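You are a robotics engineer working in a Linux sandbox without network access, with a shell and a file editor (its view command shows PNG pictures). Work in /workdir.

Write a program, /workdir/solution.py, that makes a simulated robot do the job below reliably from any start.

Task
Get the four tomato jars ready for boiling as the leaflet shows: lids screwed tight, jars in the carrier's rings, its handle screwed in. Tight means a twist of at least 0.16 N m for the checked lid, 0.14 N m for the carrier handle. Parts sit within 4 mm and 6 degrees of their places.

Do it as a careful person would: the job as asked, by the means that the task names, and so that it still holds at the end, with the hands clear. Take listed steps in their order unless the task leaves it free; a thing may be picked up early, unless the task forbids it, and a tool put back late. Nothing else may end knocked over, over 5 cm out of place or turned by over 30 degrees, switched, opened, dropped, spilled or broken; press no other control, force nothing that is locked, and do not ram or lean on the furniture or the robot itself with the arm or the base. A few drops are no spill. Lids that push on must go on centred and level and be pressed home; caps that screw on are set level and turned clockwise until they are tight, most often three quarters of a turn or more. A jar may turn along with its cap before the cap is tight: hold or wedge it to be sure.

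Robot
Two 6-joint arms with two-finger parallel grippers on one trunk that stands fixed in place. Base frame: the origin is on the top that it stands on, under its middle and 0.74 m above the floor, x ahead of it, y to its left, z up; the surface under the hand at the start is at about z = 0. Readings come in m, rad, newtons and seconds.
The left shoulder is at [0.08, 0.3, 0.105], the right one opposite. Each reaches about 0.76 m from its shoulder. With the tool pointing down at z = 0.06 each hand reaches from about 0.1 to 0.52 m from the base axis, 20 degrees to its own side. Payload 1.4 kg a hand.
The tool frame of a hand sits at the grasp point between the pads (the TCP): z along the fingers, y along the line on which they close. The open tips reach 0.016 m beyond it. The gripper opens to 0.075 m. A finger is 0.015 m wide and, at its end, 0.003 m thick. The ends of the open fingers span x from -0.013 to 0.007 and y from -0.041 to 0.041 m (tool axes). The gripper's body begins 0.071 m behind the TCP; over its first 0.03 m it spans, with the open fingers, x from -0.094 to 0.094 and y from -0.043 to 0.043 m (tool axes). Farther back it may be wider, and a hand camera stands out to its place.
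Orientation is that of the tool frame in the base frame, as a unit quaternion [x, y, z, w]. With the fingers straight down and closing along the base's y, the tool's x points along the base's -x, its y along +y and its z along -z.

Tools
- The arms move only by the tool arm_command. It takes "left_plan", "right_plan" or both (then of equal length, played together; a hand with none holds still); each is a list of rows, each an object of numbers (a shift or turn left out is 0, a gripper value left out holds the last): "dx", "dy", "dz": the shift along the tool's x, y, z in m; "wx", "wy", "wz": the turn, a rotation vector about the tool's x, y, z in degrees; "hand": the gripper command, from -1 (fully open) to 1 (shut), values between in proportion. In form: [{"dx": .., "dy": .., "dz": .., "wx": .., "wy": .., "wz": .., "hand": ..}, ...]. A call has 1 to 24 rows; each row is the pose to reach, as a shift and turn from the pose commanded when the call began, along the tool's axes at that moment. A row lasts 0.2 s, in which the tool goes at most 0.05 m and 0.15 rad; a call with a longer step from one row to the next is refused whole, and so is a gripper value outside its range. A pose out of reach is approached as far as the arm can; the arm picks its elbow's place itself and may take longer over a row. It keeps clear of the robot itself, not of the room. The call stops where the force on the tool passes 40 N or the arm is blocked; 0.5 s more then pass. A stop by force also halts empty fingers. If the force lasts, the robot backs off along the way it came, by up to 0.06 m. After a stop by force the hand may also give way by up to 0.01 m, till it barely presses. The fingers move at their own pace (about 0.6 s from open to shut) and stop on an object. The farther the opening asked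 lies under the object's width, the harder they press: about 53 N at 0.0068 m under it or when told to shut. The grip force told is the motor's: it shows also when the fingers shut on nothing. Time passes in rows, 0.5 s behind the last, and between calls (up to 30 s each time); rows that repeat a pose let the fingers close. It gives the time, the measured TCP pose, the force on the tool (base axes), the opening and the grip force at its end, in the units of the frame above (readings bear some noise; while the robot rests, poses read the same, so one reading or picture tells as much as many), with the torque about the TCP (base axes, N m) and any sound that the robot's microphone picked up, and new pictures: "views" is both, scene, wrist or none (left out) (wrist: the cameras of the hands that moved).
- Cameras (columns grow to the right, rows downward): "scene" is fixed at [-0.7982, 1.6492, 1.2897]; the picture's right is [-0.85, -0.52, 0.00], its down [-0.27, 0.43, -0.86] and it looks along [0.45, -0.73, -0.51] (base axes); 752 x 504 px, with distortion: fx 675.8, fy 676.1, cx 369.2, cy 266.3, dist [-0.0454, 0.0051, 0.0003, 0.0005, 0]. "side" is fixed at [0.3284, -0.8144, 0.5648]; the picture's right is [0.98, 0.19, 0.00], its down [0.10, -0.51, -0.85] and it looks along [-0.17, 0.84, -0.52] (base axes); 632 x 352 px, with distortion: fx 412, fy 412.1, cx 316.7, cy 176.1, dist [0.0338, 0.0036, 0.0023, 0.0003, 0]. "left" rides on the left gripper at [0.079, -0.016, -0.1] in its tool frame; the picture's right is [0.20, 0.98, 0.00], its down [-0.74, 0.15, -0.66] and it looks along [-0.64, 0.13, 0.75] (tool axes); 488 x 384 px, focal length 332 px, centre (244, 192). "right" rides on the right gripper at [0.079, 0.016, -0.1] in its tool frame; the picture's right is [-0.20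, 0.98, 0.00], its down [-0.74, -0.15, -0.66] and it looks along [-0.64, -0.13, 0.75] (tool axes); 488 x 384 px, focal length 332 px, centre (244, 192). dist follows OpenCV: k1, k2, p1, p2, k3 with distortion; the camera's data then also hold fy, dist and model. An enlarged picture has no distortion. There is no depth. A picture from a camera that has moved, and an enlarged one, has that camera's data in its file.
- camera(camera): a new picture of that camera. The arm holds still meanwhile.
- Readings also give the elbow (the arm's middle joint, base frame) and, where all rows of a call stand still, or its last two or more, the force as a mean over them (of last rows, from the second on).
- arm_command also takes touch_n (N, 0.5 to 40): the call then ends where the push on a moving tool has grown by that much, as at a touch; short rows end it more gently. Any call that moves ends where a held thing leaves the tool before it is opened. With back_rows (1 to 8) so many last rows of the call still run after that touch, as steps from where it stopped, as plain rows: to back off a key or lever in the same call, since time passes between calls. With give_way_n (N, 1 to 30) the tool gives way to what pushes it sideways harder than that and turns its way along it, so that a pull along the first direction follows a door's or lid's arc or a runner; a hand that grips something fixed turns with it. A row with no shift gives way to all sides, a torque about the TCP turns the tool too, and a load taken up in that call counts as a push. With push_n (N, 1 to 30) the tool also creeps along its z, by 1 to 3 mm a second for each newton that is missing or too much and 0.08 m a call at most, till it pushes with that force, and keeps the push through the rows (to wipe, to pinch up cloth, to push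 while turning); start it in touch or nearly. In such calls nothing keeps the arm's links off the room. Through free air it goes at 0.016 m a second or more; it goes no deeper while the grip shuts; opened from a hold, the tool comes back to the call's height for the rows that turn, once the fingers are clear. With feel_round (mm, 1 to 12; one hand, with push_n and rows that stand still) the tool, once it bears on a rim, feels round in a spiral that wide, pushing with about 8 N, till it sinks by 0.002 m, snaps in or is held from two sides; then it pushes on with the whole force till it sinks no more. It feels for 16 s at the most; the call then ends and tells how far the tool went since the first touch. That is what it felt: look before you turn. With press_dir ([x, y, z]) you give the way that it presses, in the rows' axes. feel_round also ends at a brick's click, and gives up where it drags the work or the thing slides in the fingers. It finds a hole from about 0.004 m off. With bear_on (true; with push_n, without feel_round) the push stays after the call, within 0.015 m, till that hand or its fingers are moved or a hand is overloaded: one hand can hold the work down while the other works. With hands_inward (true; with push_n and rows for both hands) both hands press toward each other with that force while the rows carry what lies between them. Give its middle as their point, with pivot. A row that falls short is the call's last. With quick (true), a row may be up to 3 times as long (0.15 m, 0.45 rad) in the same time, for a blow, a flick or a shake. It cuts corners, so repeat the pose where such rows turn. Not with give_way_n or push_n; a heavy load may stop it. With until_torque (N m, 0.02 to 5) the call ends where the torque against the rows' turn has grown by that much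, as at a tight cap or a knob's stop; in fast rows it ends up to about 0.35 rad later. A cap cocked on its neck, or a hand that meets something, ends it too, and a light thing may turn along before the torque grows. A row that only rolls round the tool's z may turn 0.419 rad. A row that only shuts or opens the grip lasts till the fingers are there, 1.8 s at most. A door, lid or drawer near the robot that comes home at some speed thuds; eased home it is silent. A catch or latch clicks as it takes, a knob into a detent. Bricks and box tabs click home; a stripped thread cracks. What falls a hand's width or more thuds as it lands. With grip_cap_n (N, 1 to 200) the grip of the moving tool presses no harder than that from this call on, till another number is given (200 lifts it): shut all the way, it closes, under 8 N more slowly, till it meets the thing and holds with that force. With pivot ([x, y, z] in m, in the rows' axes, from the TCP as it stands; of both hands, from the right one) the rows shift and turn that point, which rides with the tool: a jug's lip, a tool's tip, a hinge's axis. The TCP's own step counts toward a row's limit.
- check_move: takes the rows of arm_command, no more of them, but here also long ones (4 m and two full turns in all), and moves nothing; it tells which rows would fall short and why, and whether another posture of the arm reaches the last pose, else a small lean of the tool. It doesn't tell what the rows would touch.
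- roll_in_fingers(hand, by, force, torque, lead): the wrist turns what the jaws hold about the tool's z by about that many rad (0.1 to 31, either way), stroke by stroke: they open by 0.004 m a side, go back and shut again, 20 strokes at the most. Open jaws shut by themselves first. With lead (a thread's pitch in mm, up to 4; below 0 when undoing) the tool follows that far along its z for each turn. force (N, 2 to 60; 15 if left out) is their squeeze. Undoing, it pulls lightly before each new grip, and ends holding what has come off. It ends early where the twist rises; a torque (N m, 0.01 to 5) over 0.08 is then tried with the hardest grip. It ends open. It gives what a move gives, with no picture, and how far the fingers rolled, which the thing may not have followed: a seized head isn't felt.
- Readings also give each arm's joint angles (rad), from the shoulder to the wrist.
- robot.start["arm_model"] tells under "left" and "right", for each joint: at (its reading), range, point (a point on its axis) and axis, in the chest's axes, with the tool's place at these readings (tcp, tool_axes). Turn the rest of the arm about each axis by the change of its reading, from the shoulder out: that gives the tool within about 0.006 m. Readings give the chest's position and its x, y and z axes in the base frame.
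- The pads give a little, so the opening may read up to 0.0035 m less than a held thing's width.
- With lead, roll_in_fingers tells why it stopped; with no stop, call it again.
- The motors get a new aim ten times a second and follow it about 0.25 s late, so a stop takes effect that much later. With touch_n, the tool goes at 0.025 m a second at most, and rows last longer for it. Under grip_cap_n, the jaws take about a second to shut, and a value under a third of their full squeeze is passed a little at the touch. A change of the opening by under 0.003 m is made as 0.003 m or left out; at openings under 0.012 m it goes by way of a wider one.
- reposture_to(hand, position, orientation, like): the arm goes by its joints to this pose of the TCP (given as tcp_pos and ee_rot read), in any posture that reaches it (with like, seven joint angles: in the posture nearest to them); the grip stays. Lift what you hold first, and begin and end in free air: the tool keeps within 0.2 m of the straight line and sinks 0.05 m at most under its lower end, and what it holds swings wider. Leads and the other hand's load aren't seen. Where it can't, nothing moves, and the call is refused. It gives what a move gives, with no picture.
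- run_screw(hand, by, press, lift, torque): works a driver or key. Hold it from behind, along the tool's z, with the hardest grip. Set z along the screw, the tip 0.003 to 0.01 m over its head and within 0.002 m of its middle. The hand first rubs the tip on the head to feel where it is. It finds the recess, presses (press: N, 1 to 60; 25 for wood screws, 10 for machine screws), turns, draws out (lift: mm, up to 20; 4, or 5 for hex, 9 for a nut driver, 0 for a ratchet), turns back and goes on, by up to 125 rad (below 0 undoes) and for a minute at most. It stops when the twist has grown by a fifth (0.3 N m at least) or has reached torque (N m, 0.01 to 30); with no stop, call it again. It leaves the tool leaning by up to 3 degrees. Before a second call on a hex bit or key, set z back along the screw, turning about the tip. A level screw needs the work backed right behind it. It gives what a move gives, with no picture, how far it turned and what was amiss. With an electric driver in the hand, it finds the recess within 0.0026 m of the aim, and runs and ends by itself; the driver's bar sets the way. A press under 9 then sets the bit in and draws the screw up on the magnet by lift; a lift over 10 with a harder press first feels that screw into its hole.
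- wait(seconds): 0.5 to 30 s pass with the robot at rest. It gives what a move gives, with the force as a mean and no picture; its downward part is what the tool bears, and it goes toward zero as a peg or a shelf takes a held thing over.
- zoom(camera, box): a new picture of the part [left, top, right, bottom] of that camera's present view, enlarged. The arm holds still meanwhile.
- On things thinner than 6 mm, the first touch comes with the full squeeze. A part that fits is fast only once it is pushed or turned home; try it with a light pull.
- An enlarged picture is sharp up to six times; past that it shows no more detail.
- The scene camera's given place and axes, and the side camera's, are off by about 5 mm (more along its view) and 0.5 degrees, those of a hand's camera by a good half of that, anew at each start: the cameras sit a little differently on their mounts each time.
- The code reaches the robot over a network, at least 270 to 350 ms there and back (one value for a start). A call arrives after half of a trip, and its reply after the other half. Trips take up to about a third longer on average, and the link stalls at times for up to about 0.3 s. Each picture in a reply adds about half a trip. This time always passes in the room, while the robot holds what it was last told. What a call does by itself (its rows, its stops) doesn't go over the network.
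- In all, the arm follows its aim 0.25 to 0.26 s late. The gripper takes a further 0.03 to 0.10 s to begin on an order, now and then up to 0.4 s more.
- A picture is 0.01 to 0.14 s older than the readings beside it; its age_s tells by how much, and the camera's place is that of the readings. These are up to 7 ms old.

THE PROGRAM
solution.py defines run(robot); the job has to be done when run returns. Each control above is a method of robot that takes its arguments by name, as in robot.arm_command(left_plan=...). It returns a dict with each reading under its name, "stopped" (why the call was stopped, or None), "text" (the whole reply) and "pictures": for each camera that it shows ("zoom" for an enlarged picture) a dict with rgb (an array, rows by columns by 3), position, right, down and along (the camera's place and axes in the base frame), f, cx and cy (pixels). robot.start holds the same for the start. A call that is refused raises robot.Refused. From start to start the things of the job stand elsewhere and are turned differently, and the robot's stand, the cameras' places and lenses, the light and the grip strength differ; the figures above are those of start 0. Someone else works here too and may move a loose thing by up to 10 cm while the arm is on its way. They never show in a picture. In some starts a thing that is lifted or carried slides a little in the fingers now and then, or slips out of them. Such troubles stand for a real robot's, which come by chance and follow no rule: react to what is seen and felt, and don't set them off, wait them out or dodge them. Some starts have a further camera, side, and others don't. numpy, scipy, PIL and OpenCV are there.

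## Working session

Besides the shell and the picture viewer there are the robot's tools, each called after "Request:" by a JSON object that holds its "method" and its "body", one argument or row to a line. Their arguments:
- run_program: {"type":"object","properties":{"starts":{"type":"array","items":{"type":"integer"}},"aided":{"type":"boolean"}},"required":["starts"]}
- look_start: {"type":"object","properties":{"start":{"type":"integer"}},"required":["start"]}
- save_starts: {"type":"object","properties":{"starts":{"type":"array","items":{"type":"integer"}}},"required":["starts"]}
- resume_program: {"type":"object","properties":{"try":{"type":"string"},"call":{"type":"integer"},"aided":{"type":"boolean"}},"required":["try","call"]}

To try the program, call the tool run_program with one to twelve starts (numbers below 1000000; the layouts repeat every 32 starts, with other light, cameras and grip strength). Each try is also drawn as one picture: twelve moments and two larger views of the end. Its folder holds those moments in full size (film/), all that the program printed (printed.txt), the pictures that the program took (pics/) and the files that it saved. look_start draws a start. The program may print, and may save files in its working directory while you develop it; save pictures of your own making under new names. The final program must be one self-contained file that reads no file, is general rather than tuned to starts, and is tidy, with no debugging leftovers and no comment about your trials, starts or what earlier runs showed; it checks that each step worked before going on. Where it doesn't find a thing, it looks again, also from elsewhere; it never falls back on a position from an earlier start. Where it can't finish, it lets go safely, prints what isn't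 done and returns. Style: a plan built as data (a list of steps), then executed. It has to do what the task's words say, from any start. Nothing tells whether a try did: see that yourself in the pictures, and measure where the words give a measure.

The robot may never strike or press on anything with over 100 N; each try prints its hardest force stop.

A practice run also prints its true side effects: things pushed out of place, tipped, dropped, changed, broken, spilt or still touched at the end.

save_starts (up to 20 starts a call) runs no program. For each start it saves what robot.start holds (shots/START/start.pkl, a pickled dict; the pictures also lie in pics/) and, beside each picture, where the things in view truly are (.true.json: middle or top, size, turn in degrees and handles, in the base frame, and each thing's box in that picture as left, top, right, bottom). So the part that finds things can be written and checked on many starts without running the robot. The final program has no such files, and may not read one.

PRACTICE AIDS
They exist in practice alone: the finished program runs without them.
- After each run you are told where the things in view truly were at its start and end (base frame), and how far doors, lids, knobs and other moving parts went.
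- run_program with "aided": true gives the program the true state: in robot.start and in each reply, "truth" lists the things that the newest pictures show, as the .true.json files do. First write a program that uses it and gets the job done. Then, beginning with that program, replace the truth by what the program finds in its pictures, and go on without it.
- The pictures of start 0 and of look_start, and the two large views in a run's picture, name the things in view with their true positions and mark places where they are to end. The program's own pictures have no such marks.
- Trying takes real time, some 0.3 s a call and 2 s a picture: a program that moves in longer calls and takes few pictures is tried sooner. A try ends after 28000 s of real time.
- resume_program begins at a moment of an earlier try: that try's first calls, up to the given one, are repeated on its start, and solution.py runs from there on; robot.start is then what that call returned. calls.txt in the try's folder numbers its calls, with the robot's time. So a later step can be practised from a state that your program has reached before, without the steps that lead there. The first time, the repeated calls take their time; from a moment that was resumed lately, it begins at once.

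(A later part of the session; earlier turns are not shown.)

```bash
cd /workdir && cat src/e_see.py src/f_find.py
```

```text
from d_calib import *  # DEV
# ---------------------------------------------------------------------------
# Colours
# ---------------------------------------------------------------------------


def ramp(value, zero, one):
    return np.clip((value - zero) / (one - zero), 0, 1)


def white_of(views):
    """A camera's colour cast, from the paper, the steel and the table's wood in its pictures."""
    pixels = np.vstack([view.rgb[::4, ::4].reshape(-1, 3) for view in views]).astype(float)
    pixels = pixels[(pixels.max(1) < 250) & (pixels.min(1) > 25)]
    blue = pixels[:, 2] / pixels.sum(1) * (pixels.min(1) > 110)
    white = np.array([1.04, 1.02, 0.94])
    if (blue > 0.28).sum() > 500:
        white = np.median(pixels[blue > np.percentile(blue[blue > 0.28], 40)], 0)
    r, g, b = (pixels / white).T
    wood = 3 * g - 2 * b - r > 0.05 * (r + g + b)
    if wood.sum() > 500:
        white[1] /= np.clip(np.percentile(((r + b) / (2 * g))[wood], 70), 0.95, 1.05)
    return white / white.mean()


class Tones:
    """How red, how like wood and how dark a view is at given pixels, and whether these are in sight."""

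    def __init__(self, view, pixels):
        flat = pixels.reshape(-1, pixels.shape[-2], 2)
        colour = sample(view.rgb, flat).reshape(pixels.shape[:-1] + (3,)) / view.arm.white.astype(np.float32)
        r, g, b = np.moveaxis(colour, -1, 0)
        total = r + g + b + 25
        self.red, self.wood = (r - 2 * g + b) / total, (3 * g - 2 * b - r) / total
        self.dark = np.log((3 * np.percentile(view.rgb[::16, ::16], 70) + 25) / total)
        self.free = sample(view.free, flat).reshape(total.shape) > 250


def plain(tones):
    return ramp(tones.wood, 0.075, 0.015)


def checked(tones):
    return ramp(tones.wood, 0.13, 0.02)


def tomato(tones):
    return ramp(tones.red, 0.0, 0.4)


def behind_glass(tones):
    return ramp(tones.wood, 0.05, -0.1)


def black(tones):
    return (ramp(tones.wood, 0.09, 0.03) + ramp(tones.dark, 0.5, 1.3)) / 2


# ---------------------------------------------------------------------------
# Fitting outlines. A model lists cylinders along z: radius, low, high, colour.
# Without length it is a disc; with low above high, a disc sunk under a rim.
# ---------------------------------------------------------------------------

LID_TOP = [(0.0249, LID_H / 2, LID_H / 2, checked)]
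JAR_TOP = [(0.0212, JAR_H / 2, 0.0345, tomato)]
JAR_SIDE = [(0.024, -0.036, 0.024, behind_glass), (0.021, 0.024, 0.036, behind_glass)]
# Bare steel mirrors the table along its edges, so it looks thinner than it is.
HANDLE_SIDE = [(0.0152, 0.044, 0.068, black), (0.0033, -0.048, 0.040, plain), (0.0098, -0.069, -0.0525, plain)]


def outline(model, eye):
    """For each cylinder, the points of its outline from the eye, and the outline's direction there."""
    across = np.cross(Z, CIRCLE)
    for k, (radius, low, high, _) in enumerate(model):
        side = CIRCLE @ eye > radius
        if low >= high:
            shown = np.abs(CIRCLE @ eye - radius) * radius * (eye[2] - low) > (low - high) * norm(eye[:2]) ** 2 / 2
            shown &= eye[2] - low > 0.2 * norm(eye)
            yield (radius * CIRCLE + np.where(side, low, high)[:, None] * Z)[shown], across[shown]
            continue
        tops, bottoms = side != (eye[2] > high), side != (eye[2] < low)
        step = 1 if radius > 0.02 else 2
        points = [(radius * CIRCLE[tops] + high * Z)[::step], (radius * CIRCLE[bottoms] + low * Z)[::step]]
        along = [across[tops][::step], across[bottoms][::step]]
        if norm(eye[:2]) > 1.2 * radius:
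            heights = np.arange(low + 0.002, high, 0.004)[:, None] * Z
            for sign in (1, -1):
                a = np.arctan2(eye[1], eye[0]) + sign * np.arccos(radius / norm(eye[:2]))
                points.append(radius * rot(2, a)[:, 0] + heights)
                along.append(np.tile(Z, (len(heights), 1)))
        points, along = np.vstack(points), np.vstack(along)
        shown = np.ones(len(points), bool)
        rays = points[:, None] + unit(eye - points)[:, None] * np.arange(-0.15, 0.15, 0.003)[:, None]
        for other in model[:k] + model[k + 1:]:
            shown &= cylinder(pose(), *other[:3])(rays).min(1) > 0.001
        yield points[shown], along[shown]


def edges(view, model, T, shift, within):
    """Outline points in sight, their outward normals in the picture, how far out the edge lies, and if one does."""
    eye = apply(inv(T), view.T[:3, 3])
    scale = view.f / norm(eye)
    step = max(0.0004 * scale, 0.5)
    half = int(max(within * scale, 1.5) / step + 1)
    offsets = np.arange(-half - 3, half + 3) * step + step / 2
    found = []
    for (points, along), (_, low, high, colour) in zip(outline(model, eye), model):
        if not len(points):
            continue
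        pixels = view.project(apply(T, points))
        ways = unit(view.project(apply(T, points + 1e-4 * along)) - pixels)
        normals = ways[:, ::-1] * [1, -1]
        normals *= np.sign(((pixels - view.project(apply(T, (low + high) / 2 * Z))) * normals).sum(1))[:, None]
        lines = pixels[:, None] + shift[:2] + normals[:, None] * (offsets[:, None] + shift[2])
        tones = Tones(view, lines + ways[:, None] * np.array([-2, 0, 2])[:, None, None, None] * step)
        profile = colour(tones).mean(0)
        drop = ndimage.correlate1d(profile, np.array([2, 3, 3, -3, -3, -2]) / 8, axis=1)[:, 3:-2]
        drop *= ndimage.minimum_filter1d(tones.free.all(0), 6, axis=1)[:, 3:-2]
        at = np.clip((drop * (1 - 0.4 * np.linspace(-1, 1, 2 * half + 1) ** 2)).argmax(1), 1, 2 * half - 1)
        before, peak, after = (drop[np.arange(len(at)), at + k] for k in (-1, 0, 1))
        fine = np.clip((after - before) / np.maximum(4 * peak - 2 * before - 2 * after, 1e-3), -1, 1)
        sight = tones.free[1, :, half:half + 6].all(1)
        found.append([part[sight] for part in (points, normals, (at - half + fine) * step, peak > 0.2)])
    return [np.concatenate(parts) for parts in zip(*found)] or [np.zeros((0, 3)), np.zeros((0, 2)), np.zeros(0), np.zeros(0, bool)]


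def fit_outline(model, guess, views, spread, within=0.012, trust_last=False):
    """The pose whose outline best fits the edges in the views, with a share of fitting points for each view.

    spread is how far the guess may be off: level, in height, in heading (rad) and in slope (rad)."""
    T, shifts = guess, np.zeros((len(views), 3))
    level_axis = np.cross(Z, guess[:3, 2])
    axes = guess[:3, :3] if norm(level_axis) < 0.5 else frame(Z, guess[:3, 2])[:3, :3]
    moves = np.zeros((5, 6))
    moves[:3, :3], moves[3:, 3:] = np.diag(np.array(spread)[[0, 0, 1]]), (axes[:, :2] * spread[2:]).T
    loose = np.reshape([[0.003 * view.f, 0.003 * view.f, 0.35] for view in views], (-1, 3))
    if trust_last:
        loose[-1, :2] *= 0.1
    x = np.zeros(5 + loose.size)

    def posed(x):
        move = x[..., :5] @ moves
        return pose(guess[:3, 3] + move[..., :3], twist(move)[..., :3, :3] @ guess[:3, :3])
    for within in np.maximum(within * np.array([1, 0.7, 0.45, 0.3, 0.2, 0.1, 0.1]), 0.002):
        rows, gaps, doubts, shares = [np.zeros((0, len(x)))], [[]], [[]], []
        nearby = posed(x[:5] + 1e-3 * np.eye(5))
        for k, view in enumerate(views):
            points, normals, gap, hit = edges(view, model, T, shifts[k], within)
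            scale = view.f / norm(view.T[:3, 3] - T[:3, 3])
            shares.append(((hit & (np.abs(gap) < max(0.0012 * scale, 1.0))).sum(), len(hit)))
            change = view.project(apply(nearby, points[hit])) - view.project(apply(T, points[hit]))
            J = np.zeros((hit.sum(), len(x)))
            J[:, :5] = (change * normals[hit]).sum(-1).T / 1e-3
            J[:, 5 + 3 * k:8 + 3 * k] = np.column_stack([normals, np.ones(len(hit))])[hit] * loose[k]
            rows.append(J)
            gaps.append(gap[hit])
            doubts.append(np.full(hit.sum(), np.hypot(0.7, max(0.0005, within / 5) * scale)))
        J, gap, doubt = np.vstack(rows), np.concatenate(gaps), np.concatenate(doubts)
        step = np.zeros(len(x))
        for _ in range(5):
            weight = 1 / (doubt ** 2 + (gap - J @ step) ** 2)
            step = np.linalg.solve(J.T * weight @ J + np.eye(len(x)), J.T @ (weight * gap) - x)
        x += step
        T, shifts = posed(x), x[5:].reshape(-1, 3) * loose
    return T, np.reshape(shares, (-1, 2))
from e_see import *  # DEV
# ---------------------------------------------------------------------------
# The kinds of parts, and finding them in pictures from above
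# ---------------------------------------------------------------------------


class Kind:
    """Parts of one kind: how many, their weight (kg), and their shape as cylinders and as spheres."""

    def __init__(self, name, count, weight, body, spheres):
        self.name, self.count, self.weight, self.body = name, count, weight, body
        self.spheres = np.array(spheres, float)
        self.radius = max(radius for radius, _, _ in body)
        self.half = max(high for _, _, high in body)


JAR = Kind("jar", 4, 0.25, [(JAR_R, -JAR_H / 2, JAR_H / 2)],
           [(0, 0, z, 0.029) for z in (-0.013, 0.013)] + [(*(0.018 * p + z * Z), 0.012) for p in CIRCLE[::8] for z in (-0.031, 0.031)])
LID = Kind("lid", 4, 0.0, [(LID_R, -LID_H / 2, LID_H / 2)], [(*(0.018 * p), 0.011) for p in CIRCLE[::6]])
HANDLE = Kind("handle", 1, 0.08, [(KNOB_R, HANDLE_L / 2 - KNOB_L, HANDLE_L / 2), (ROD_R, -HANDLE_L / 2, HANDLE_L / 2),
                                  (SOCKET_R, -HANDLE_L / 2, SOCKET_L - HANDLE_L / 2)],
              [(0, 0, -0.06, 0.015), (0, 0, 0.055, 0.019)] + [(0, 0, z, 0.009) for z in (-0.036, -0.014, 0.008, 0.028)])


class Thing:
    """A part, with its middle and axis: toward a jar's mouth, a lid's top, the handle's knob."""

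    def __init__(self, kind, T, views=()):
        self.kind, self.T, self.views = kind, T, list(views)
        self.seat = None
        self.turned, self.tight, self.mouth_seen = 0.0, False, False
        self.missed_at = None

    @property
    def at(self):
        return self.T[:3, 3]

    @property
    def upright(self):
        return self.T[2, 2] > 0.8

    @property
    def model(self):
        return {JAR: JAR_TOP if self.upright else JAR_SIDE, LID: LID_TOP, HANDLE: HANDLE_SIDE}[self.kind]

    def shapes(self):
        return [cylinder(self.T, *part) for part in self.kind.body]

    def gap_to(self, other):
        """The distance from its axis to another thing's surface."""
        axis = apply(self.T, np.linspace(-1, 1, 7)[:, None] * max(self.kind.half - 0.015, 0) * Z)
        return min(shape(axis).min() for shape in other.shapes())

    def in_sight(self, view):
        """The share of its outline that a view could show."""
        eye = apply(inv(self.T), view.T[:3, 3])
        points = apply(self.T, np.vstack([part for part, _ in outline(self.model, eye)]))
        return (sample(view.free, view.project(points)[None]) > 250).mean() if len(points) > 10 else 0.0

    def colouring(self, view):
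        """How red and how dark its middle is in a view (the handle's knob); None if hidden."""
        radius, low, high, _ = self.model[0]
        eye = apply(inv(self.T), view.T[:3, 3])
        face = frame((low + high) / 2 * Z, eye if low < high else Z)
        tones = Tones(view, view.project(apply(self.T @ face, radius * CIRCLE * np.array([0.2, 0.45, 0.7])[:, None, None])))
        if tones.free.mean() < 0.3:
            return None
        red = tones.red[tones.free]
        return red.mean(), np.percentile(red, 15), np.median(tones.dark[tones.free]), plain(tones)[tones.free].mean()

    def looks_right(self, view):
        seen = self.colouring(view)
        if seen is None:
            return False
        red, least_red, dark, bare = seen
        if self.kind is JAR:
            return least_red > 0.12 and red > 0.17 if self.upright else red > 0.045 and dark > -0.15
        if self.kind is LID:
            return bare > 0.7 and least_red < 0.1 and (red > 0.025 or dark < -0.1)
        return red < 0.05 and dark > 0.45


CELL = 0.003
CORNER = np.array([-0.06, -0.63])


class Chart:
    """The table from above at one height, merged from several views."""

    def __init__(self, views, height):
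        x, y = np.meshgrid(CORNER[0] + CELL * np.arange(230), CORNER[1] + CELL * np.arange(440))
        self.points = np.stack([x, y, np.full_like(x, height)], -1)
        sums = np.zeros((6,) + x.shape, np.float32)
        for view in views:
            tones = Tones(view, view.project(self.points))
            way = view.T[:3, 3] - self.points
            weight = tones.free * way[..., 2] ** 2 / norm(way) ** 4
            board = ramp(tones.red, -0.012, -0.035) * ramp(tones.wood, 0.26, 0.2)
            for total, value in zip(sums, [plain(tones), ramp(tones.red, 0.02, 0.1), ramp(tones.red, 0.12, 0.25),
                                           ramp(tones.dark, 0.5, 1.1), board, 1]):
                total += weight * value
        self.plain, self.reddish, self.red, self.dark, self.board = sums[:5] / (sums[5] + 0.05)
        self.known = sums[5] > 0.5

    def best(self, terms, headings, size):
        """For each cell the best score over the headings, and that heading.

        A term is a layer, a factor and a test of points in a template's frame; it adds the layer's mean there."""
        local = chart((0, 0), (size // CELL + 0.5) * CELL, CELL, 0.0) + [CELL / 2, CELL / 2, 0]
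        score, heading = np.full(self.plain.shape, -9.0), np.zeros(self.plain.shape)
        for a in headings:
            x, y, _ = np.moveaxis(local @ rot(2, a), -1, 0)
            total = 0
            for layer, factor, test in terms:
                kernel = test(x, y).astype(np.float32)
                total = total + cv2.filter2D(layer, -1, factor * kernel / kernel.sum(), borderType=cv2.BORDER_CONSTANT)
            heading[total > score] = a
            score = np.maximum(score, total)
        return score, heading

    def search(self, terms, headings, size, least, apart, allowed=True, most=8):
        """Level poses of the best matches."""
        score, heading = self.best(terms, headings, size)
        cells = list(zip(*peaks(score * allowed, int(apart / CELL) * 2 + 1, least)))[:most]
        return [pose(self.points[cell], rot(2, heading[cell])) for cell in cells]


def within_disc(inner, outer, at=0.0):
    return lambda x, y: (np.hypot(x - at, y) >= inner) & (np.hypot(x - at, y) < outer)


def within_box(half_x, half_y, at=0.0, band=None):
    def test(x, y):
        beyond = np.maximum(np.abs(x - at) - half_x, np.abs(y) - half_y)
        return beyond < 0 if band is None else (beyond > 0.002) & (beyond < band)
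    return test


def find_leaflet(views):
    """The middle of the leaflet's front foot edge."""
    table = Chart(views, 0.0)
    paper = table.plain * (1 - table.dark)
    terms = [(paper, 1, within_box(0.009, 0.21, 0.009)), (paper, -0.7, within_box(0.006, 0.21, -0.006)),
             (paper, -0.3, lambda x, y: (np.abs(x - 0.006) < 0.009) & (np.abs(np.abs(y) - 0.225) < 0.015))]
    found = table.search(terms, rad(np.arange(-8, 9, 1)), 0.245, 0.35, 0.1, table.points[..., 0] > 0.35)
    return found[0] if found else None


def find_boards(views):
    table = Chart(views, BOARD_H)
    layer = np.maximum(table.board, table.plain * 0.5).astype(np.float32) - 0.5 * table.known.astype(np.float32)
    terms = [(layer, 1, within_box(*BOARD_HALF)), (layer, -0.6, within_box(*BOARD_HALF, band=0.014)),
             (layer, 0.3, within_box(*(BOARD_HALF - 0.014), band=0.014))]
    return [laid_flat(T) for T in table.search(terms, rad(np.arange(-90, 90, 3)), 0.19, 0.13, 0.1, most=2)]


def find_trivet(views):
    table = Chart(views, TRIVET_H)
    iron = table.plain * ramp(table.dark, 0, 0.3)
    terms = [(iron, 1, within_box(0.02, TRIVET_HALF, 0.02)), (iron, -0.6, within_box(0.007, TRIVET_HALF, -0.007)),
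             (iron, -0.4, lambda x, y: (np.abs(x - 0.02) < 0.02) & (np.abs(np.abs(y) - TRIVET_HALF - 0.007) < 0.007))]
    found = table.search(terms, [0], 0.1, 0.45, 0.1, table.points[..., 0] > 0.35, most=1)
    return [laid_flat(T) for T in found]


def candidates(views, allowed):
    """Things that the views may show, where a test of points allows them."""
    low, high = Chart(views, 0.022), Chart(views, 0.083)
    area = allowed(low.points)
    terms = [(high.red, 1, within_disc(0, 0.017)), (high.red, -0.5, within_disc(0.027, 0.036))]
    found = [Thing(JAR, pose([*T[:2, 3], 0.047])) for T in high.search(terms, [0], 0.04, 0.35, 0.025, area)]

    body = low.reddish * np.maximum(low.plain, 0.3)
    terms = [(body, 1, within_box(0.032, 0.02)), (body, -0.8, within_box(0.039, 0.027, band=0.012))]
    found += [Thing(JAR, frame([*T[:2, 3], 0.03], T[:3, 0]))
              for T in low.search(terms, rad(np.arange(0, 180, 10)), 0.07, 0.35, 0.035, area, 10)]

    face = low.plain * (1 - low.dark) * (0.6 + 0.4 * ramp(cv2.blur(low.reddish, (5, 5)), 0, 0.3))
    terms = [(face, 1, within_disc(0, 0.021)), (face, -0.8, within_disc(0.029, 0.038))]
    found += [Thing(LID, pose([*T[:2, 3], 0.014])) for T in low.search(terms, [0], 0.04, 0.25, 0.03, area, 12)]

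    steel = low.plain * (1 - low.reddish)
    terms = [(steel * low.dark, 0.5, within_disc(0, 0.011, 0.056)), (steel * low.dark, -0.5, within_disc(0.021, 0.028, 0.056)),
             (steel, 0.5, within_box(0.052, 0.003, -0.012)), (steel, -0.5, within_box(0.04, 0.008, -0.005, 0.008)),
             (steel, 0.15, within_disc(0, 0.009, -0.06))]
    return found + [Thing(HANDLE, frame([*T[:2, 3], 0.02], T[:3, 0]))
                    for T in low.search(terms, rad(np.arange(0, 360, 5)), 0.09, 0.2, 0.03, area, 4)]


def refit(thing, views, spread=None, within=0.012, trust_last=False):
    """Fit a thing to the views that could show it; returns those that do, and their share."""
    if spread is None:
        spread = [0.015, 0.006] + ([0.005, 0.005] if thing.kind is JAR and thing.upright else [0.25, 0.25])
    sight = [thing.in_sight(view) for view in views]
    views = [view for view, share in zip(views, sight) if share > 0.35]
    thing.T, counts = fit_outline(thing.model, thing.T, views, spread, within, trust_last)
    shares = counts[:, 0] / np.maximum(counts[:, 1], 1)
    good = [(view, share) for view, share in zip(views, shares)
            if share > (0.5 if thing.upright and thing.kind is not HANDLE else 0.3) and thing.looks_right(view)]
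    return [view for view, _ in good], sum(share for _, share in good) / (len(views) + 0.5)


def follow_up(thing, views, spread=None, within=0.006):
    """Move a thing to where the last of these views shows it; tells whether that one does."""
    guess = Thing(thing.kind, thing.T)
    shown = views[-1] in refit(guess, views, spread, within, True)[0]
    if shown:
        thing.T = guess.T
    return shown
```

```bash
cd /workdir && cat src/g_cell.py src/h_plan.py
```

```text
from f_find import *  # DEV
def trace(*words): pass  # DEV
# ---------------------------------------------------------------------------
# What is known of the table, and moving and looking about over it
# ---------------------------------------------------------------------------

PARK = np.array([-0.9, -0.6, 1.7, 1.45, 1.57, 0])
SURVEY = np.array([[-1.33, -0.68, 1.97, 1.41, 1.83, -1.48], [-0.56, -0.57, 1.98, 1.42, 2.14, -1.89],
                   [-1.22, -0.18, 1.71, 1.39, 0.71, 1.70], [-1.07, -0.67, 2.19, 1.27, 1.20, 1.86],
                   [-1.01, -0.58, 1.83, 1.33, 1.09, 1.33], [-0.08, -0.79, 2.16, 1.43, 1.20, 1.80],
                   [0.21, -0.20, 1.36, 1.43, 1.18, 1.78], [0.32, -0.32, 1.69, 1.43, 1.10, 1.72],
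                   [0.43, 0.21, 1.35, 1.44, 0.75, 1.77], [0.60, -0.66, 1.91, 1.30, 1.57, 1.60],
                   [0.93, -0.39, 1.70, 1.20, 1.45, 1.90]])
BODY = np.array([[*foot(hand)[:2], z, 0.042] for hand in SIDE for z in (0.02, 0.06, 0.1)] + [[0, 0, 0.03, 0.055]]
                + [[-0.28 * z, 0, 0.06 + z, 0.045] for z in np.arange(0, 0.3, 0.05)])
SKIM = 0.005  # flat supports count as this much lower, since fingertips have to come close to them


def robot_spheres(hand, q, width):
    centres, radii = arm_spheres(hand, q)
    tool = hand_spheres(hand, width)
    return np.column_stack([np.r_[centres, apply(forward(hand, q), tool[:, :3])], np.r_[radii, tool[:, 3]]])


class Cell:
    def __init__(self, robot):
        self.arms = [Arm(robot, hand) for hand in SIDE]
        self.carrier = self.leaflet = self.rings = None
        self.boards, self.trivets, self.things, self.sightings, self.misses = [], [], [], [], []
        self.mapped, self.surveys = False, 0
        self.rng = np.random.default_rng(0)

    def other(self, arm):
        return self.arms[arm is self.arms[0]]

    def nearer_arm(self, point):
        return min(self.arms, key=lambda arm: norm(point - foot(arm.hand)))

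    def loose(self, kind):
        return [thing for thing in self.things if thing.kind is kind and thing.seat is None]

    def seated(self, kind, seat):
        return next((thing for thing in self.things if thing.kind is kind and thing.seat == seat), None)

    def supports(self):
        return [level(-SKIM)] + [box(T, [*-BOARD_HALF, -0.1], [*BOARD_HALF, BOARD_H - SKIM]) for T in self.boards]

    def obstacles(self, skip=()):
        front, half = (pose(0.44 * X), 0.4) if self.leaflet is None else (self.leaflet, 0.22)
        shapes = MAST + [box(front @ pose(-0.003 * X, rot(1, 0.45)), [0, -half, -0.1], [0.3, half, 0.3])]
        shapes += [box(T, [0, -TRIVET_HALF, 0], [0.18, TRIVET_HALF, TRIVET_H]) for T in self.trivets]
        shapes += [cylinder(T @ pose(PEG_AT * X), 0.003, 0, 0.022) for T in self.boards if T[1, 3] < self.carrier[1, 3]]
        if self.carrier is not None:
            shapes += [cylinder(self.carrier, PLATE_R, -0.1, PLATE_H - SKIM)]
            shapes += [cylinder(self.carrier @ pose(ring), RING_R - 0.002, 0, RING_TOP - 0.002) for ring in RINGS]
        return shapes + [shape for thing in self.things if thing not in skip for shape in thing.shapes()]

    def shapes(self, arm, skip=(), parked=False):
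        """All that an arm has to keep clear of; until the table is mapped, that is the whole height of a jar."""
        other = self.other(arm)
        spheres = robot_spheres(other.hand, PARK if parked else other.q, other.width)
        shapes = [balls(spheres), cylinder(pose(foot(other.hand)), 0.065, -0.1, 0.04)]
        if not self.mapped:
            shapes.append(lambda p: np.maximum(p[..., 2] - 0.1, 0.135 - norm(p[..., :2] - foot(arm.hand)[:2])))
        return shapes + self.supports() + self.obstacles([*skip, arm.held and arm.held.thing])

    def go(self, arm, goal, width=None, margin=0.022):
        """Move an arm, with what it holds, to these joint angles; an empty hand goes to this width."""
        width = None if arm.held else width
        if np.abs(arm.q - goal).max() < 0.02 and width is None:
            return
        load = arm.held.grip.carrying(arm.held.thing.kind) if arm.held else NOTHING
        space = Space(arm, self.shapes(arm) + [level(0.012)], max(arm.width, width or 0), load)
        way = space.route(arm.q, goal, margin) or space.route(arm.q, goal, 0.01)
        if way is None:
            raise Trouble(f"found no free way for the {arm.hand} arm")
        arm.follow(way, grip=None if width is None else 1 - 2 * width / OPENING)

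    def park(self, arm):
        if np.abs(arm.q - PARK).max() > 0.15:
            self.go(arm, PARK, OPENING)

    def view(self, arm, at=None, radius=0.0):
        view = arm.look(at, radius)
        other = self.other(arm)
        view.hide(np.vstack([BODY, robot_spheres(arm.hand, arm.q, arm.width)[8:13], robot_spheres(other.hand, other.q, other.width)]))
        return view

    def viewpoints(self, arm, point, distances, slants):
        """Joint angles from which the camera has a point in the free part of its picture, and its places."""
        round_ = rad(np.arange(0, 360, 15))
        side, slant, distance, roll = grid(round_, slants, distances, round_)
        cameras = pose(point) @ turn(2, side) @ turn(1, np.pi - slant) @ pose(-distance[:, None] * Z) @ turn(2, roll - side)
        q, slack = arm.reach(cameras @ turn(0, -0.25) @ inv(arm.mount))
        return q[slack > 0.06], cameras[slack > 0.06, :3, 3]

    def look_at(self, arm, thing, dislike=lambda ways: 0, slants=(0.15, 0.35, 0.55)):
        """A close picture of a thing, by this arm if it can; dislike rates the directions from the thing to the camera."""
        top = thing.at + thing.upright * thing.kind.half * Z
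        below = [other for other in self.things if other is thing or other.seat is not None and other.seat == thing.seat]
        screens = self.obstacles(below) + [cylinder(pose(foot(hand)), 0.045, -0.1, 0.04) for hand in SIDE]
        for arm, distances in itertools.product((arm, self.other(arm)), [(0.19, 0.24, 0.3), (0.33, 0.38)]):
            q, eyes = self.viewpoints(arm, thing.at, distances, slants)
            if arm.held or not len(q):
                continue
            sight = top + unit(eyes - top)[:, None] * np.arange(0.03, 0.19, 0.015)[:, None]
            cost = norm((q - arm.q) * [1, 1, 1, 0.7, 0.7, 0.4]) + 8 * norm(eyes - thing.at) + dislike(unit(eyes - thing.at))
            cost += 4 * ramp(np.minimum.reduce([shape(sight).min(1) for shape in screens]), 0.025, 0)
            space = Space(arm, self.shapes(arm, parked=True) + [level(0.03)])
            for part in np.array_split(q[np.argsort(cost + self.rng.uniform(0, 0.2, len(q)))], len(q) // 200 + 1):
                free = part[space.clearance(part) > 0.02]
                if len(free):
                    self.park(self.other(arm))
                    self.go(arm, free[0], OPENING)
                    return self.view(arm, thing.at, thing.kind.half + 0.05)
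        raise Trouble(f"found no place from which to see the {thing.kind.name}")

    def inspect(self, arm, thing, tries=2):
        """Fit a thing to close pictures from two sides; tells whether it is there."""
        views, good = [], []
        while len(good) < 2 and len(views) < tries + len(good):
            seen = np.reshape([view.T[:3, 3] - thing.at for view in views], (-1, 1, 3))
            views.append(self.look_at(arm, thing, lambda ways: 4 * ramp(angle(ways, seen), 0.6, 0.2).sum(0)))
            if len(views) > 1:
                guess = Thing(thing.kind, thing.T)
                good, score = refit(guess, views)
                trace("inspect", guess, len(views), len(good), round(score, 2))  # DEV
        if len(good) < 2:
            return False
        thing.T, thing.views = guess.T, good
        if thing.kind is JAR and not thing.upright and not thing.mouth_seen:
            self.find_mouth(arm, thing)
        return True

    def find_mouth(self, arm, jar):
        """Look at one end of a lying jar: the tomato shows bright only through its mouth."""
        axis = jar.T[:3, 2]
        view = self.look_at(arm, jar, lambda ways: 8 * ramp(np.abs(ways @ axis), 0.7, 0.4), (0.55, 0.75, 0.95))
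        axis = axis * np.sign((view.T[:3, 3] - jar.at) @ axis)
        end = apply(frame(jar.at, axis), CIRCLE * np.array([0.004, 0.008, 0.012])[:, None, None] + 0.036 * Z)
        red = np.percentile(Tones(view, view.project(end)).red, 60)
        jar.T, jar.mouth_seen = frame(jar.at, axis if red > 0.25 else -axis), True
        jar.views = refit(jar, jar.views + [view], within=0.008)[0]
        trace("mouth", jar, round(float(red), 2), round(float(unit(view.T[:3, 3] - jar.at) @ axis), 2))  # DEV

    def survey(self, shaken=0.0):
        """Pictures of the whole table from both arms; shaken moves the places that they are taken from."""
        views, self.surveys = [], self.surveys + 1
        for arm in self.arms:
            self.park(self.other(arm))
            space = Space(arm, self.shapes(arm))
            for q in np.clip(SURVEY + self.rng.normal(0, shaken, SURVEY.shape), Q_MIN + 0.08, Q_MAX - 0.08):
                if space.clearance(q)[0] > 0.015:
                    self.go(arm, q, OPENING, 0.03)
                    views.append(self.view(arm))
        return views

    def calibrate_arms(self):
        """Show each camera the empty carrier in many postures, and fit the arms' errors."""
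        centre = self.carrier[:3, 3]
        for arm in self.arms[::-1]:
            self.park(self.other(arm))
            q = self.viewpoints(arm, centre, (0.27, 0.32, 0.38), (0.1, 0.3, 0.5, 0.65))[0]
            q = q[Space(arm, self.shapes(arm)).clearance(q) > 0.03]
            chosen, apart = [], q[:, 5] + 9
            while len(chosen) < min(8, len(q)):
                chosen.append(q[apart.argmax()])
                apart = np.minimum(apart, norm((q - chosen[-1]) * [1, 1, 1, 1, 1, 0.5]))
            for goal in sorted(chosen, key=lambda q: -q[5]):
                self.go(arm, goal, margin=0.025)
                self.sightings += filter(None, [sight_carrier(self.view(arm, centre, 0.115), centre)])
        self.carrier, self.sightings = calibrate(self.arms, self.sightings, self.carrier)
        if min(sum(sighting.view.arm is arm for sighting in self.sightings) for arm in self.arms) < 4:
            raise Trouble("saw the carrier too seldom to calibrate the arms")

    def take_stock(self, views):
        """Find the loose parts anew; doubtful ones get a close look. Tells whether all parts are known."""
        def allowed(points):
            local = apply(inv(self.leaflet), points.reshape(-1, 3)).reshape(points.shape)
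            return ((local[..., 0] < 0) | (np.abs(local[..., 1]) > 0.23)) & (points[..., 0] < 0.6)

        def wanted(thing):
            return (sum(other.kind is thing.kind for other in self.things) < thing.kind.count
                    and all(thing.gap_to(other) > 0.4 * min(thing.kind.radius, thing.kind.half) for other in self.things))
        self.things = [thing for thing in self.things if thing.seat is not None]
        found = [(refit(thing, views)[1], thing) for thing in candidates(views, allowed)]
        for score, thing in sorted(found, key=lambda pair: -pair[0]):
            if score > 0.1 and wanted(thing) and (score > 0.55 or self.inspect(self.nearer_arm(thing.at), thing) and wanted(thing)):
                self.things.append(thing)
                trace("found", thing, round(score, 2))  # DEV
        return len(self.things) == JAR.count + LID.count + HANDLE.count
from g_cell import *  # DEV
# ---------------------------------------------------------------------------
# Grips, and choosing which arm takes a part how, and where to
# ---------------------------------------------------------------------------


class Grip:
    """The tool's pose on a part, up to a turn about the part's axis, with its cost at any place and at a seat."""

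    def __init__(self, lean, height, depth, width, back, cost=0.0, seat_cost=np.inf, play=0.016):
        self.T = pose(height * Z) @ turn(1, np.pi - rad(lean)) @ pose([0.003, 0, -depth])
        self.height, self.width, self.back, self.cost, self.seat_cost = height, width, back, cost, seat_cost
        self.opening = width + play

    def carrying(self, kind):
        return np.column_stack([apply(inv(self.T), kind.spheres[:, :3]), kind.spheres[:, 3]])

    def as_it_lies(self, T):
        """This grip on a part seen at T in the tool's frame; the pads centre it between them."""
        axis = T[:3, 2] * [1, 0, 1]
        middle = apply(T, self.height * Z) * [1, 0, 1] - self.height * unit(axis)
        grip = copy.copy(self)
        grip.T = inv(pose(middle, rot(1, np.arctan2(axis[0], axis[2]))))
        return grip


class Held:
    def __init__(self, thing, grip):
        self.thing, self.grip = thing, grip


GRIPS = {
    JAR: [Grip(lean, 0.014, 0, 2 * JAR_R, 0.06, abs(lean) / 200, (lean / 32) ** 2) for lean in (0, 10, -10, 20, -20, 30, 38, 45)]
    + [Grip(lean, 0.008, 0, 2 * JAR_R, 0.055, 0.25) for lean in (-35, 50, 55, 60, -48, -55)]
    + [Grip(sign * lean, 0, 0, 2 * JAR_R, 0.055, 0.1) for lean in (70, 90, 110, 125, 135) for sign in (1, -1)],
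    LID: [Grip(lean, 0.008 * abs(np.sin(rad(lean))), 0.0125, 2 * LID_R, 0.035, (lean / 45) ** 2, (lean / 26) ** 2)
          for lean in (0, 10, -10, 20, -20, 30, -30, 40, -38)],
    HANDLE: [Grip(lean, 0.057, 0.005, 2 * KNOB_R, 0.04, 0.1, 0.0) for lean in (48, 56, 64, 72, 80, 90, -48, -56)]
    + [Grip(sign * lean, 0.012, 0.009, 2 * ROD_R, 0.04, 0.1) for lean in (55, 72, 90, 108, 125) for sign in (1, -1)],
}
CRAMPED_GRIPS = {
    JAR: [Grip(lean, 0.018, 0, 2 * JAR_R, 0.06, 0.8, (lean / 32) ** 2, 0.009) for lean in range(-30, 50, 10)]
    + [Grip(sign * lean, height, depth, 2 * JAR_R, 0.05, 0.6 + 20 * abs(height), play=0.01) for sign in (1, -1)
       for lean in (50, 60, 75, 90, 105, 120, 130) for height in (-0.02, -0.01, 0, 0.01, 0.017) for depth in (0, 0.008)],
    LID: [Grip(lean, 0.008 * abs(np.sin(rad(lean))), 0.0135, 2 * LID_R, 0.03, 0.8 + (lean / 45) ** 2, (lean / 26) ** 2, 0.008)
          for lean in range(-40, 45, 5)],
    HANDLE: [Grip(sign * lean, height, 0.01, 2 * ROD_R, 0.04, 0.6, play=0.012)
             for sign in (1, -1) for lean in (50, 70, 90, 110, 130) for height in (-0.025, -0.005, 0.025)],
}
# The tips of the nearly shut fingers against the side of a jar.
BRACES = [Grip(lean, height - 0.032 / np.tan(rad(abs(lean))), TIP + 0.032 / np.sin(rad(abs(lean))), 0.02, 0.03,
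               (65 - abs(lean)) / 50 + 20 * (height + 0.006), play=0)
          for lean in (45, 55, 65, -45, -55, -65) for height in (-0.006, 0.006)]
AROUND = turn(2, rad(np.arange(0, 360, 7.5)))
LIFT = 0.04
RELAY_COST = 2.0


def lifted(T, by):
    """Poses higher by this much; close to an arm's foot, whose shoulder overhangs, also farther from it."""
    away = (T[..., :3, 3] - np.where(T[..., 1:2, 3] > 0, foot("left"), foot("right"))) * [1, 1, 0]
    return pose(by * Z + np.minimum(by, LIFT) * ramp(norm(away), 0.15, 0.12)[..., None] * unit(away)) @ T


def holds(cell, arm, thing, places, grip, rise=LIFT):
    """For each place of a part, the best tool pose of a grip and its cost.

    The open hand has to get there along its fingers, and the part has to be able to rise from there."""
    T = (places[:, None] @ AROUND @ grip.T).reshape(-1, 4, 4)
    cost = np.where((T[:, 2, 2] < 0.1) & (np.abs(T[:, 2, 1]) < 0.45), grip.cost + 2 * np.abs(T[:, 2, 1]) ** 2, np.inf)
    shapes = cell.shapes(arm, [thing], parked=True)
    empty, loaded = Space(arm, shapes, grip.opening), Space(arm, shapes, grip.width, grip.carrying(thing.kind))
    stages = [(T, empty), (backed(T, grip.back), empty), (lifted(T, rise), loaded)]
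    for poses, _ in stages:
        live = np.isfinite(cost)
        slack = arm.reach(poses[live])[1]
        cost[live] += np.where(slack > 0.035, 0.15 * ramp(slack, 0.25, 0.03), np.inf)
    for poses, space in stages:
        live = np.isfinite(cost)
        if live.any():
            clear = space.clearance(inverse(arm.hand, poses[live])[0])
            cost[live] += np.where(clear > 0.004, 0.5 * ramp(clear, 0.014, 0.004), np.inf)
    for miss in cell.misses:
        cost += 3 * ramp(norm(T[:, :3, 3] - miss[:3, 3]), 0.03, 0.01) * ramp(norm((T - miss)[:, :3, :2]).sum(1), 0.8, 0.3)
    cost = cost.reshape(len(places), -1)
    best = cost.argmin(1) + len(AROUND) * np.arange(len(places))
    return T[best], cost.min(1)


def free_places(cell, thing, upright, most):
    """Poses at which a part could rest on the table or a board, well clear of all else."""
    kind = thing.kind
    sides = [T[1, 3] for T in cell.boards] + [cell.carrier[1, 3]]
    x, y, heading = grid(np.arange(0.12, 0.45, 0.025), np.arange(min(sides) - 0.08, max(sides) + 0.08, 0.025),
                         [0] if upright else rad(np.arange(0, 360, 20)))
    height = kind.half if upright else (kind.body[0][0] + kind.body[-1][0]) / 2
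    slope = 0 if upright else np.pi / 2 - (kind.body[0][0] - kind.body[-1][0]) / (1.6 * kind.half)
    T = pose(np.column_stack([x, y, np.full(len(x), height)])) @ turn(2, heading) @ turn(1, slope)
    centres, radii = apply(T, kind.spheres[:, :3]), kind.spheres[:, 3]
    shapes = cell.obstacles([thing]) + [cylinder(pose(foot(hand)), 0.09, -0.2, 0) for hand in SIDE]
    shapes.append(cylinder(cell.carrier, PLATE_R + 0.01, 0, 0.2))
    good = np.minimum.reduce([(shape(centres) - radii).min(1) for shape in shapes]) > 0.015
    for board in cell.boards:
        outside = box(board, [*-BOARD_HALF, -1], [*BOARD_HALF, 1])(centres)
        on = (outside + radii).max(1) < -0.003
        good &= on | ((outside - radii).min(1) > 0.01)
        T[on, 2, 3] += BOARD_H
    return cell.rng.permutation(T[good])[:most]


def first_move(cell, thing, goals, rise=LIFT, seat=True):
    """The cheapest way to bring a part to one of the goals, putting it down twice at most on the way.

    Returns its cost, and the arm, grip and place of its first move; the place is None for a goal."""
    def costs(ways, places, rise=LIFT):
        return np.array([holds(cell, arm, thing, places, grip, rise)[1] for arm, grip in ways]).T
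    ways = list(itertools.product(cell.arms, GRIPS[thing.kind]))
    start = costs(ways, thing.T[None])[0]
    if start.min() > 0.7:
        more = list(itertools.product(cell.arms, CRAMPED_GRIPS[thing.kind]))
        cramped = costs(more, thing.T[None])[0]
        keep = [k for k in np.argsort(cramped)[:10] if np.isfinite(cramped[k])]
        ways, start = ways + [more[k] for k in keep], np.r_[start, cramped[keep]]
    end = costs(ways, goals, rise).min(0) + [grip.seat_cost if seat else 0 for _, grip in ways]
    direct = start + end + 2 * RELAY_COST * (seat and thing.kind is JAR and not thing.upright)
    best = direct.min(), *ways[direct.argmin()], None
    places, table = np.zeros((0, 4, 4)), np.zeros((0, len(ways)))
    useful = [k for k in range(len(ways)) if np.isfinite(min(start[k], end[k]))]
    for upright, most, enough in ((True, 60, 1.4 * RELAY_COST), (False, 150, 2.4 * RELAY_COST)):
        if best[0] < enough or thing.kind is (HANDLE if upright else LID) or np.isinf(max(start.min(), end.min())):
            continue
        more = free_places(cell, thing, upright, most)
        if not len(more):
            continue
        part = np.full((len(more), len(ways)), np.inf)
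        tried = range(len(ways)) if thing.kind is JAR and not thing.upright else useful
        part[:, tried] = costs([ways[k] for k in tried], more)
        places, table = np.r_[places, more], np.r_[table, part]
        onward = (table + end).min(1) + RELAY_COST
        onward = np.minimum(onward, (table + (table + onward[:, None]).min(0)).min(1) + RELAY_COST)
        total = start + table + onward[:, None]
        place, way = np.unravel_index(total.argmin(), total.shape)
        if total.min() < best[0]:
            best = total.min(), *ways[way], places[place]
    return best


class Round:
    """The poses of one arm in one grip all round an upright part, clockwise, with their clearance."""
    STEP = np.pi / 32

    def __init__(self, cell, thing, arm, grip):
        self.arm, self.grip = arm, grip
        self.T = pose(thing.at) @ turn(2, -self.STEP * np.arange(64)) @ grip.T
        stack = [other for other in cell.things if other.seat == thing.seat]
        space = Space(arm, cell.shapes(arm, stack, parked=True), grip.opening)
        self.q, clear = zip(space.rate(raised(self.T, -0.003), 0.04), space.rate(backed(self.T, grip.back), 0.02))
        self.clear = np.minimum(*clear)

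    def best_stroke(self, other=None):
        """The cost, first tool pose and length (rad) of its handiest stroke, clear of the other arm's shape."""
        clear, live = self.clear.copy(), self.clear > 0.004
        if other is not None and live.any():
            space = Space(self.arm, [other], self.grip.opening)
            clear[live] = np.minimum(clear[live], np.minimum(*(space.clearance(q[live]) for q in self.q)) - 0.003)
        ahead = clear[(np.arange(64)[:, None] + np.arange(23)) % 64]
        usable = np.cumprod(ahead > 0.004, 1)
        steps = usable.sum(1) - 1
        cramped = (usable * ramp(ahead, 0.012, 0.004)).sum(1) / np.maximum(steps + 1, 1)
        cost = np.where(steps > 4, 22 / np.maximum(steps, 1), np.inf) + self.grip.cost + cramped
        return cost.min(), self.T[cost.argmin()], steps[cost.argmin()] * self.STEP


def plan_turning(cell, thing, grips, steadied=None):
    """The arm, grip, first pose and stroke with which to turn a part, and the arm, grip and pose to hold a jar still.

    The second is None without a jar, or where the other arm has no room."""
    rounds = [Round(cell, thing, arm, grip) for arm in cell.arms for grip in grips]
    helps = [(np.inf, None)]
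    if steadied is not None:
        for around in (Round(cell, steadied, arm, grip) for arm in cell.arms for grip in BRACES):
            helps += [(around.grip.cost + ramp(around.clear[k], 0.012, 0.003), (around.arm, around.grip, around.T[k]))
                      for k in np.nonzero(around.clear > 0.003)[0]]
    best = np.inf, None
    for cost, help_ in sorted(helps, key=lambda pair: pair[0]):
        if best[0] < min(cost + 1.5, 99):
            break
        other = help_ and balls(robot_spheres(help_[0].hand, inverse(help_[0].hand, help_[2])[0], help_[1].opening))
        for around in rounds:
            if not help_ or around.arm is not help_[0] and cost + around.grip.cost + 1 < best[0]:
                more, first, length = around.best_stroke(other)
                if min(cost, 99) + more < best[0]:
                    best = min(cost, 99) + more, ((around.arm, around.grip, first, length), help_)
    if best[1] is None:
        raise Trouble(f"no arm has room to turn the {thing.kind.name}")
    trace("turning", round(best[0], 2), len(helps))  # DEV
    return best[1]
```

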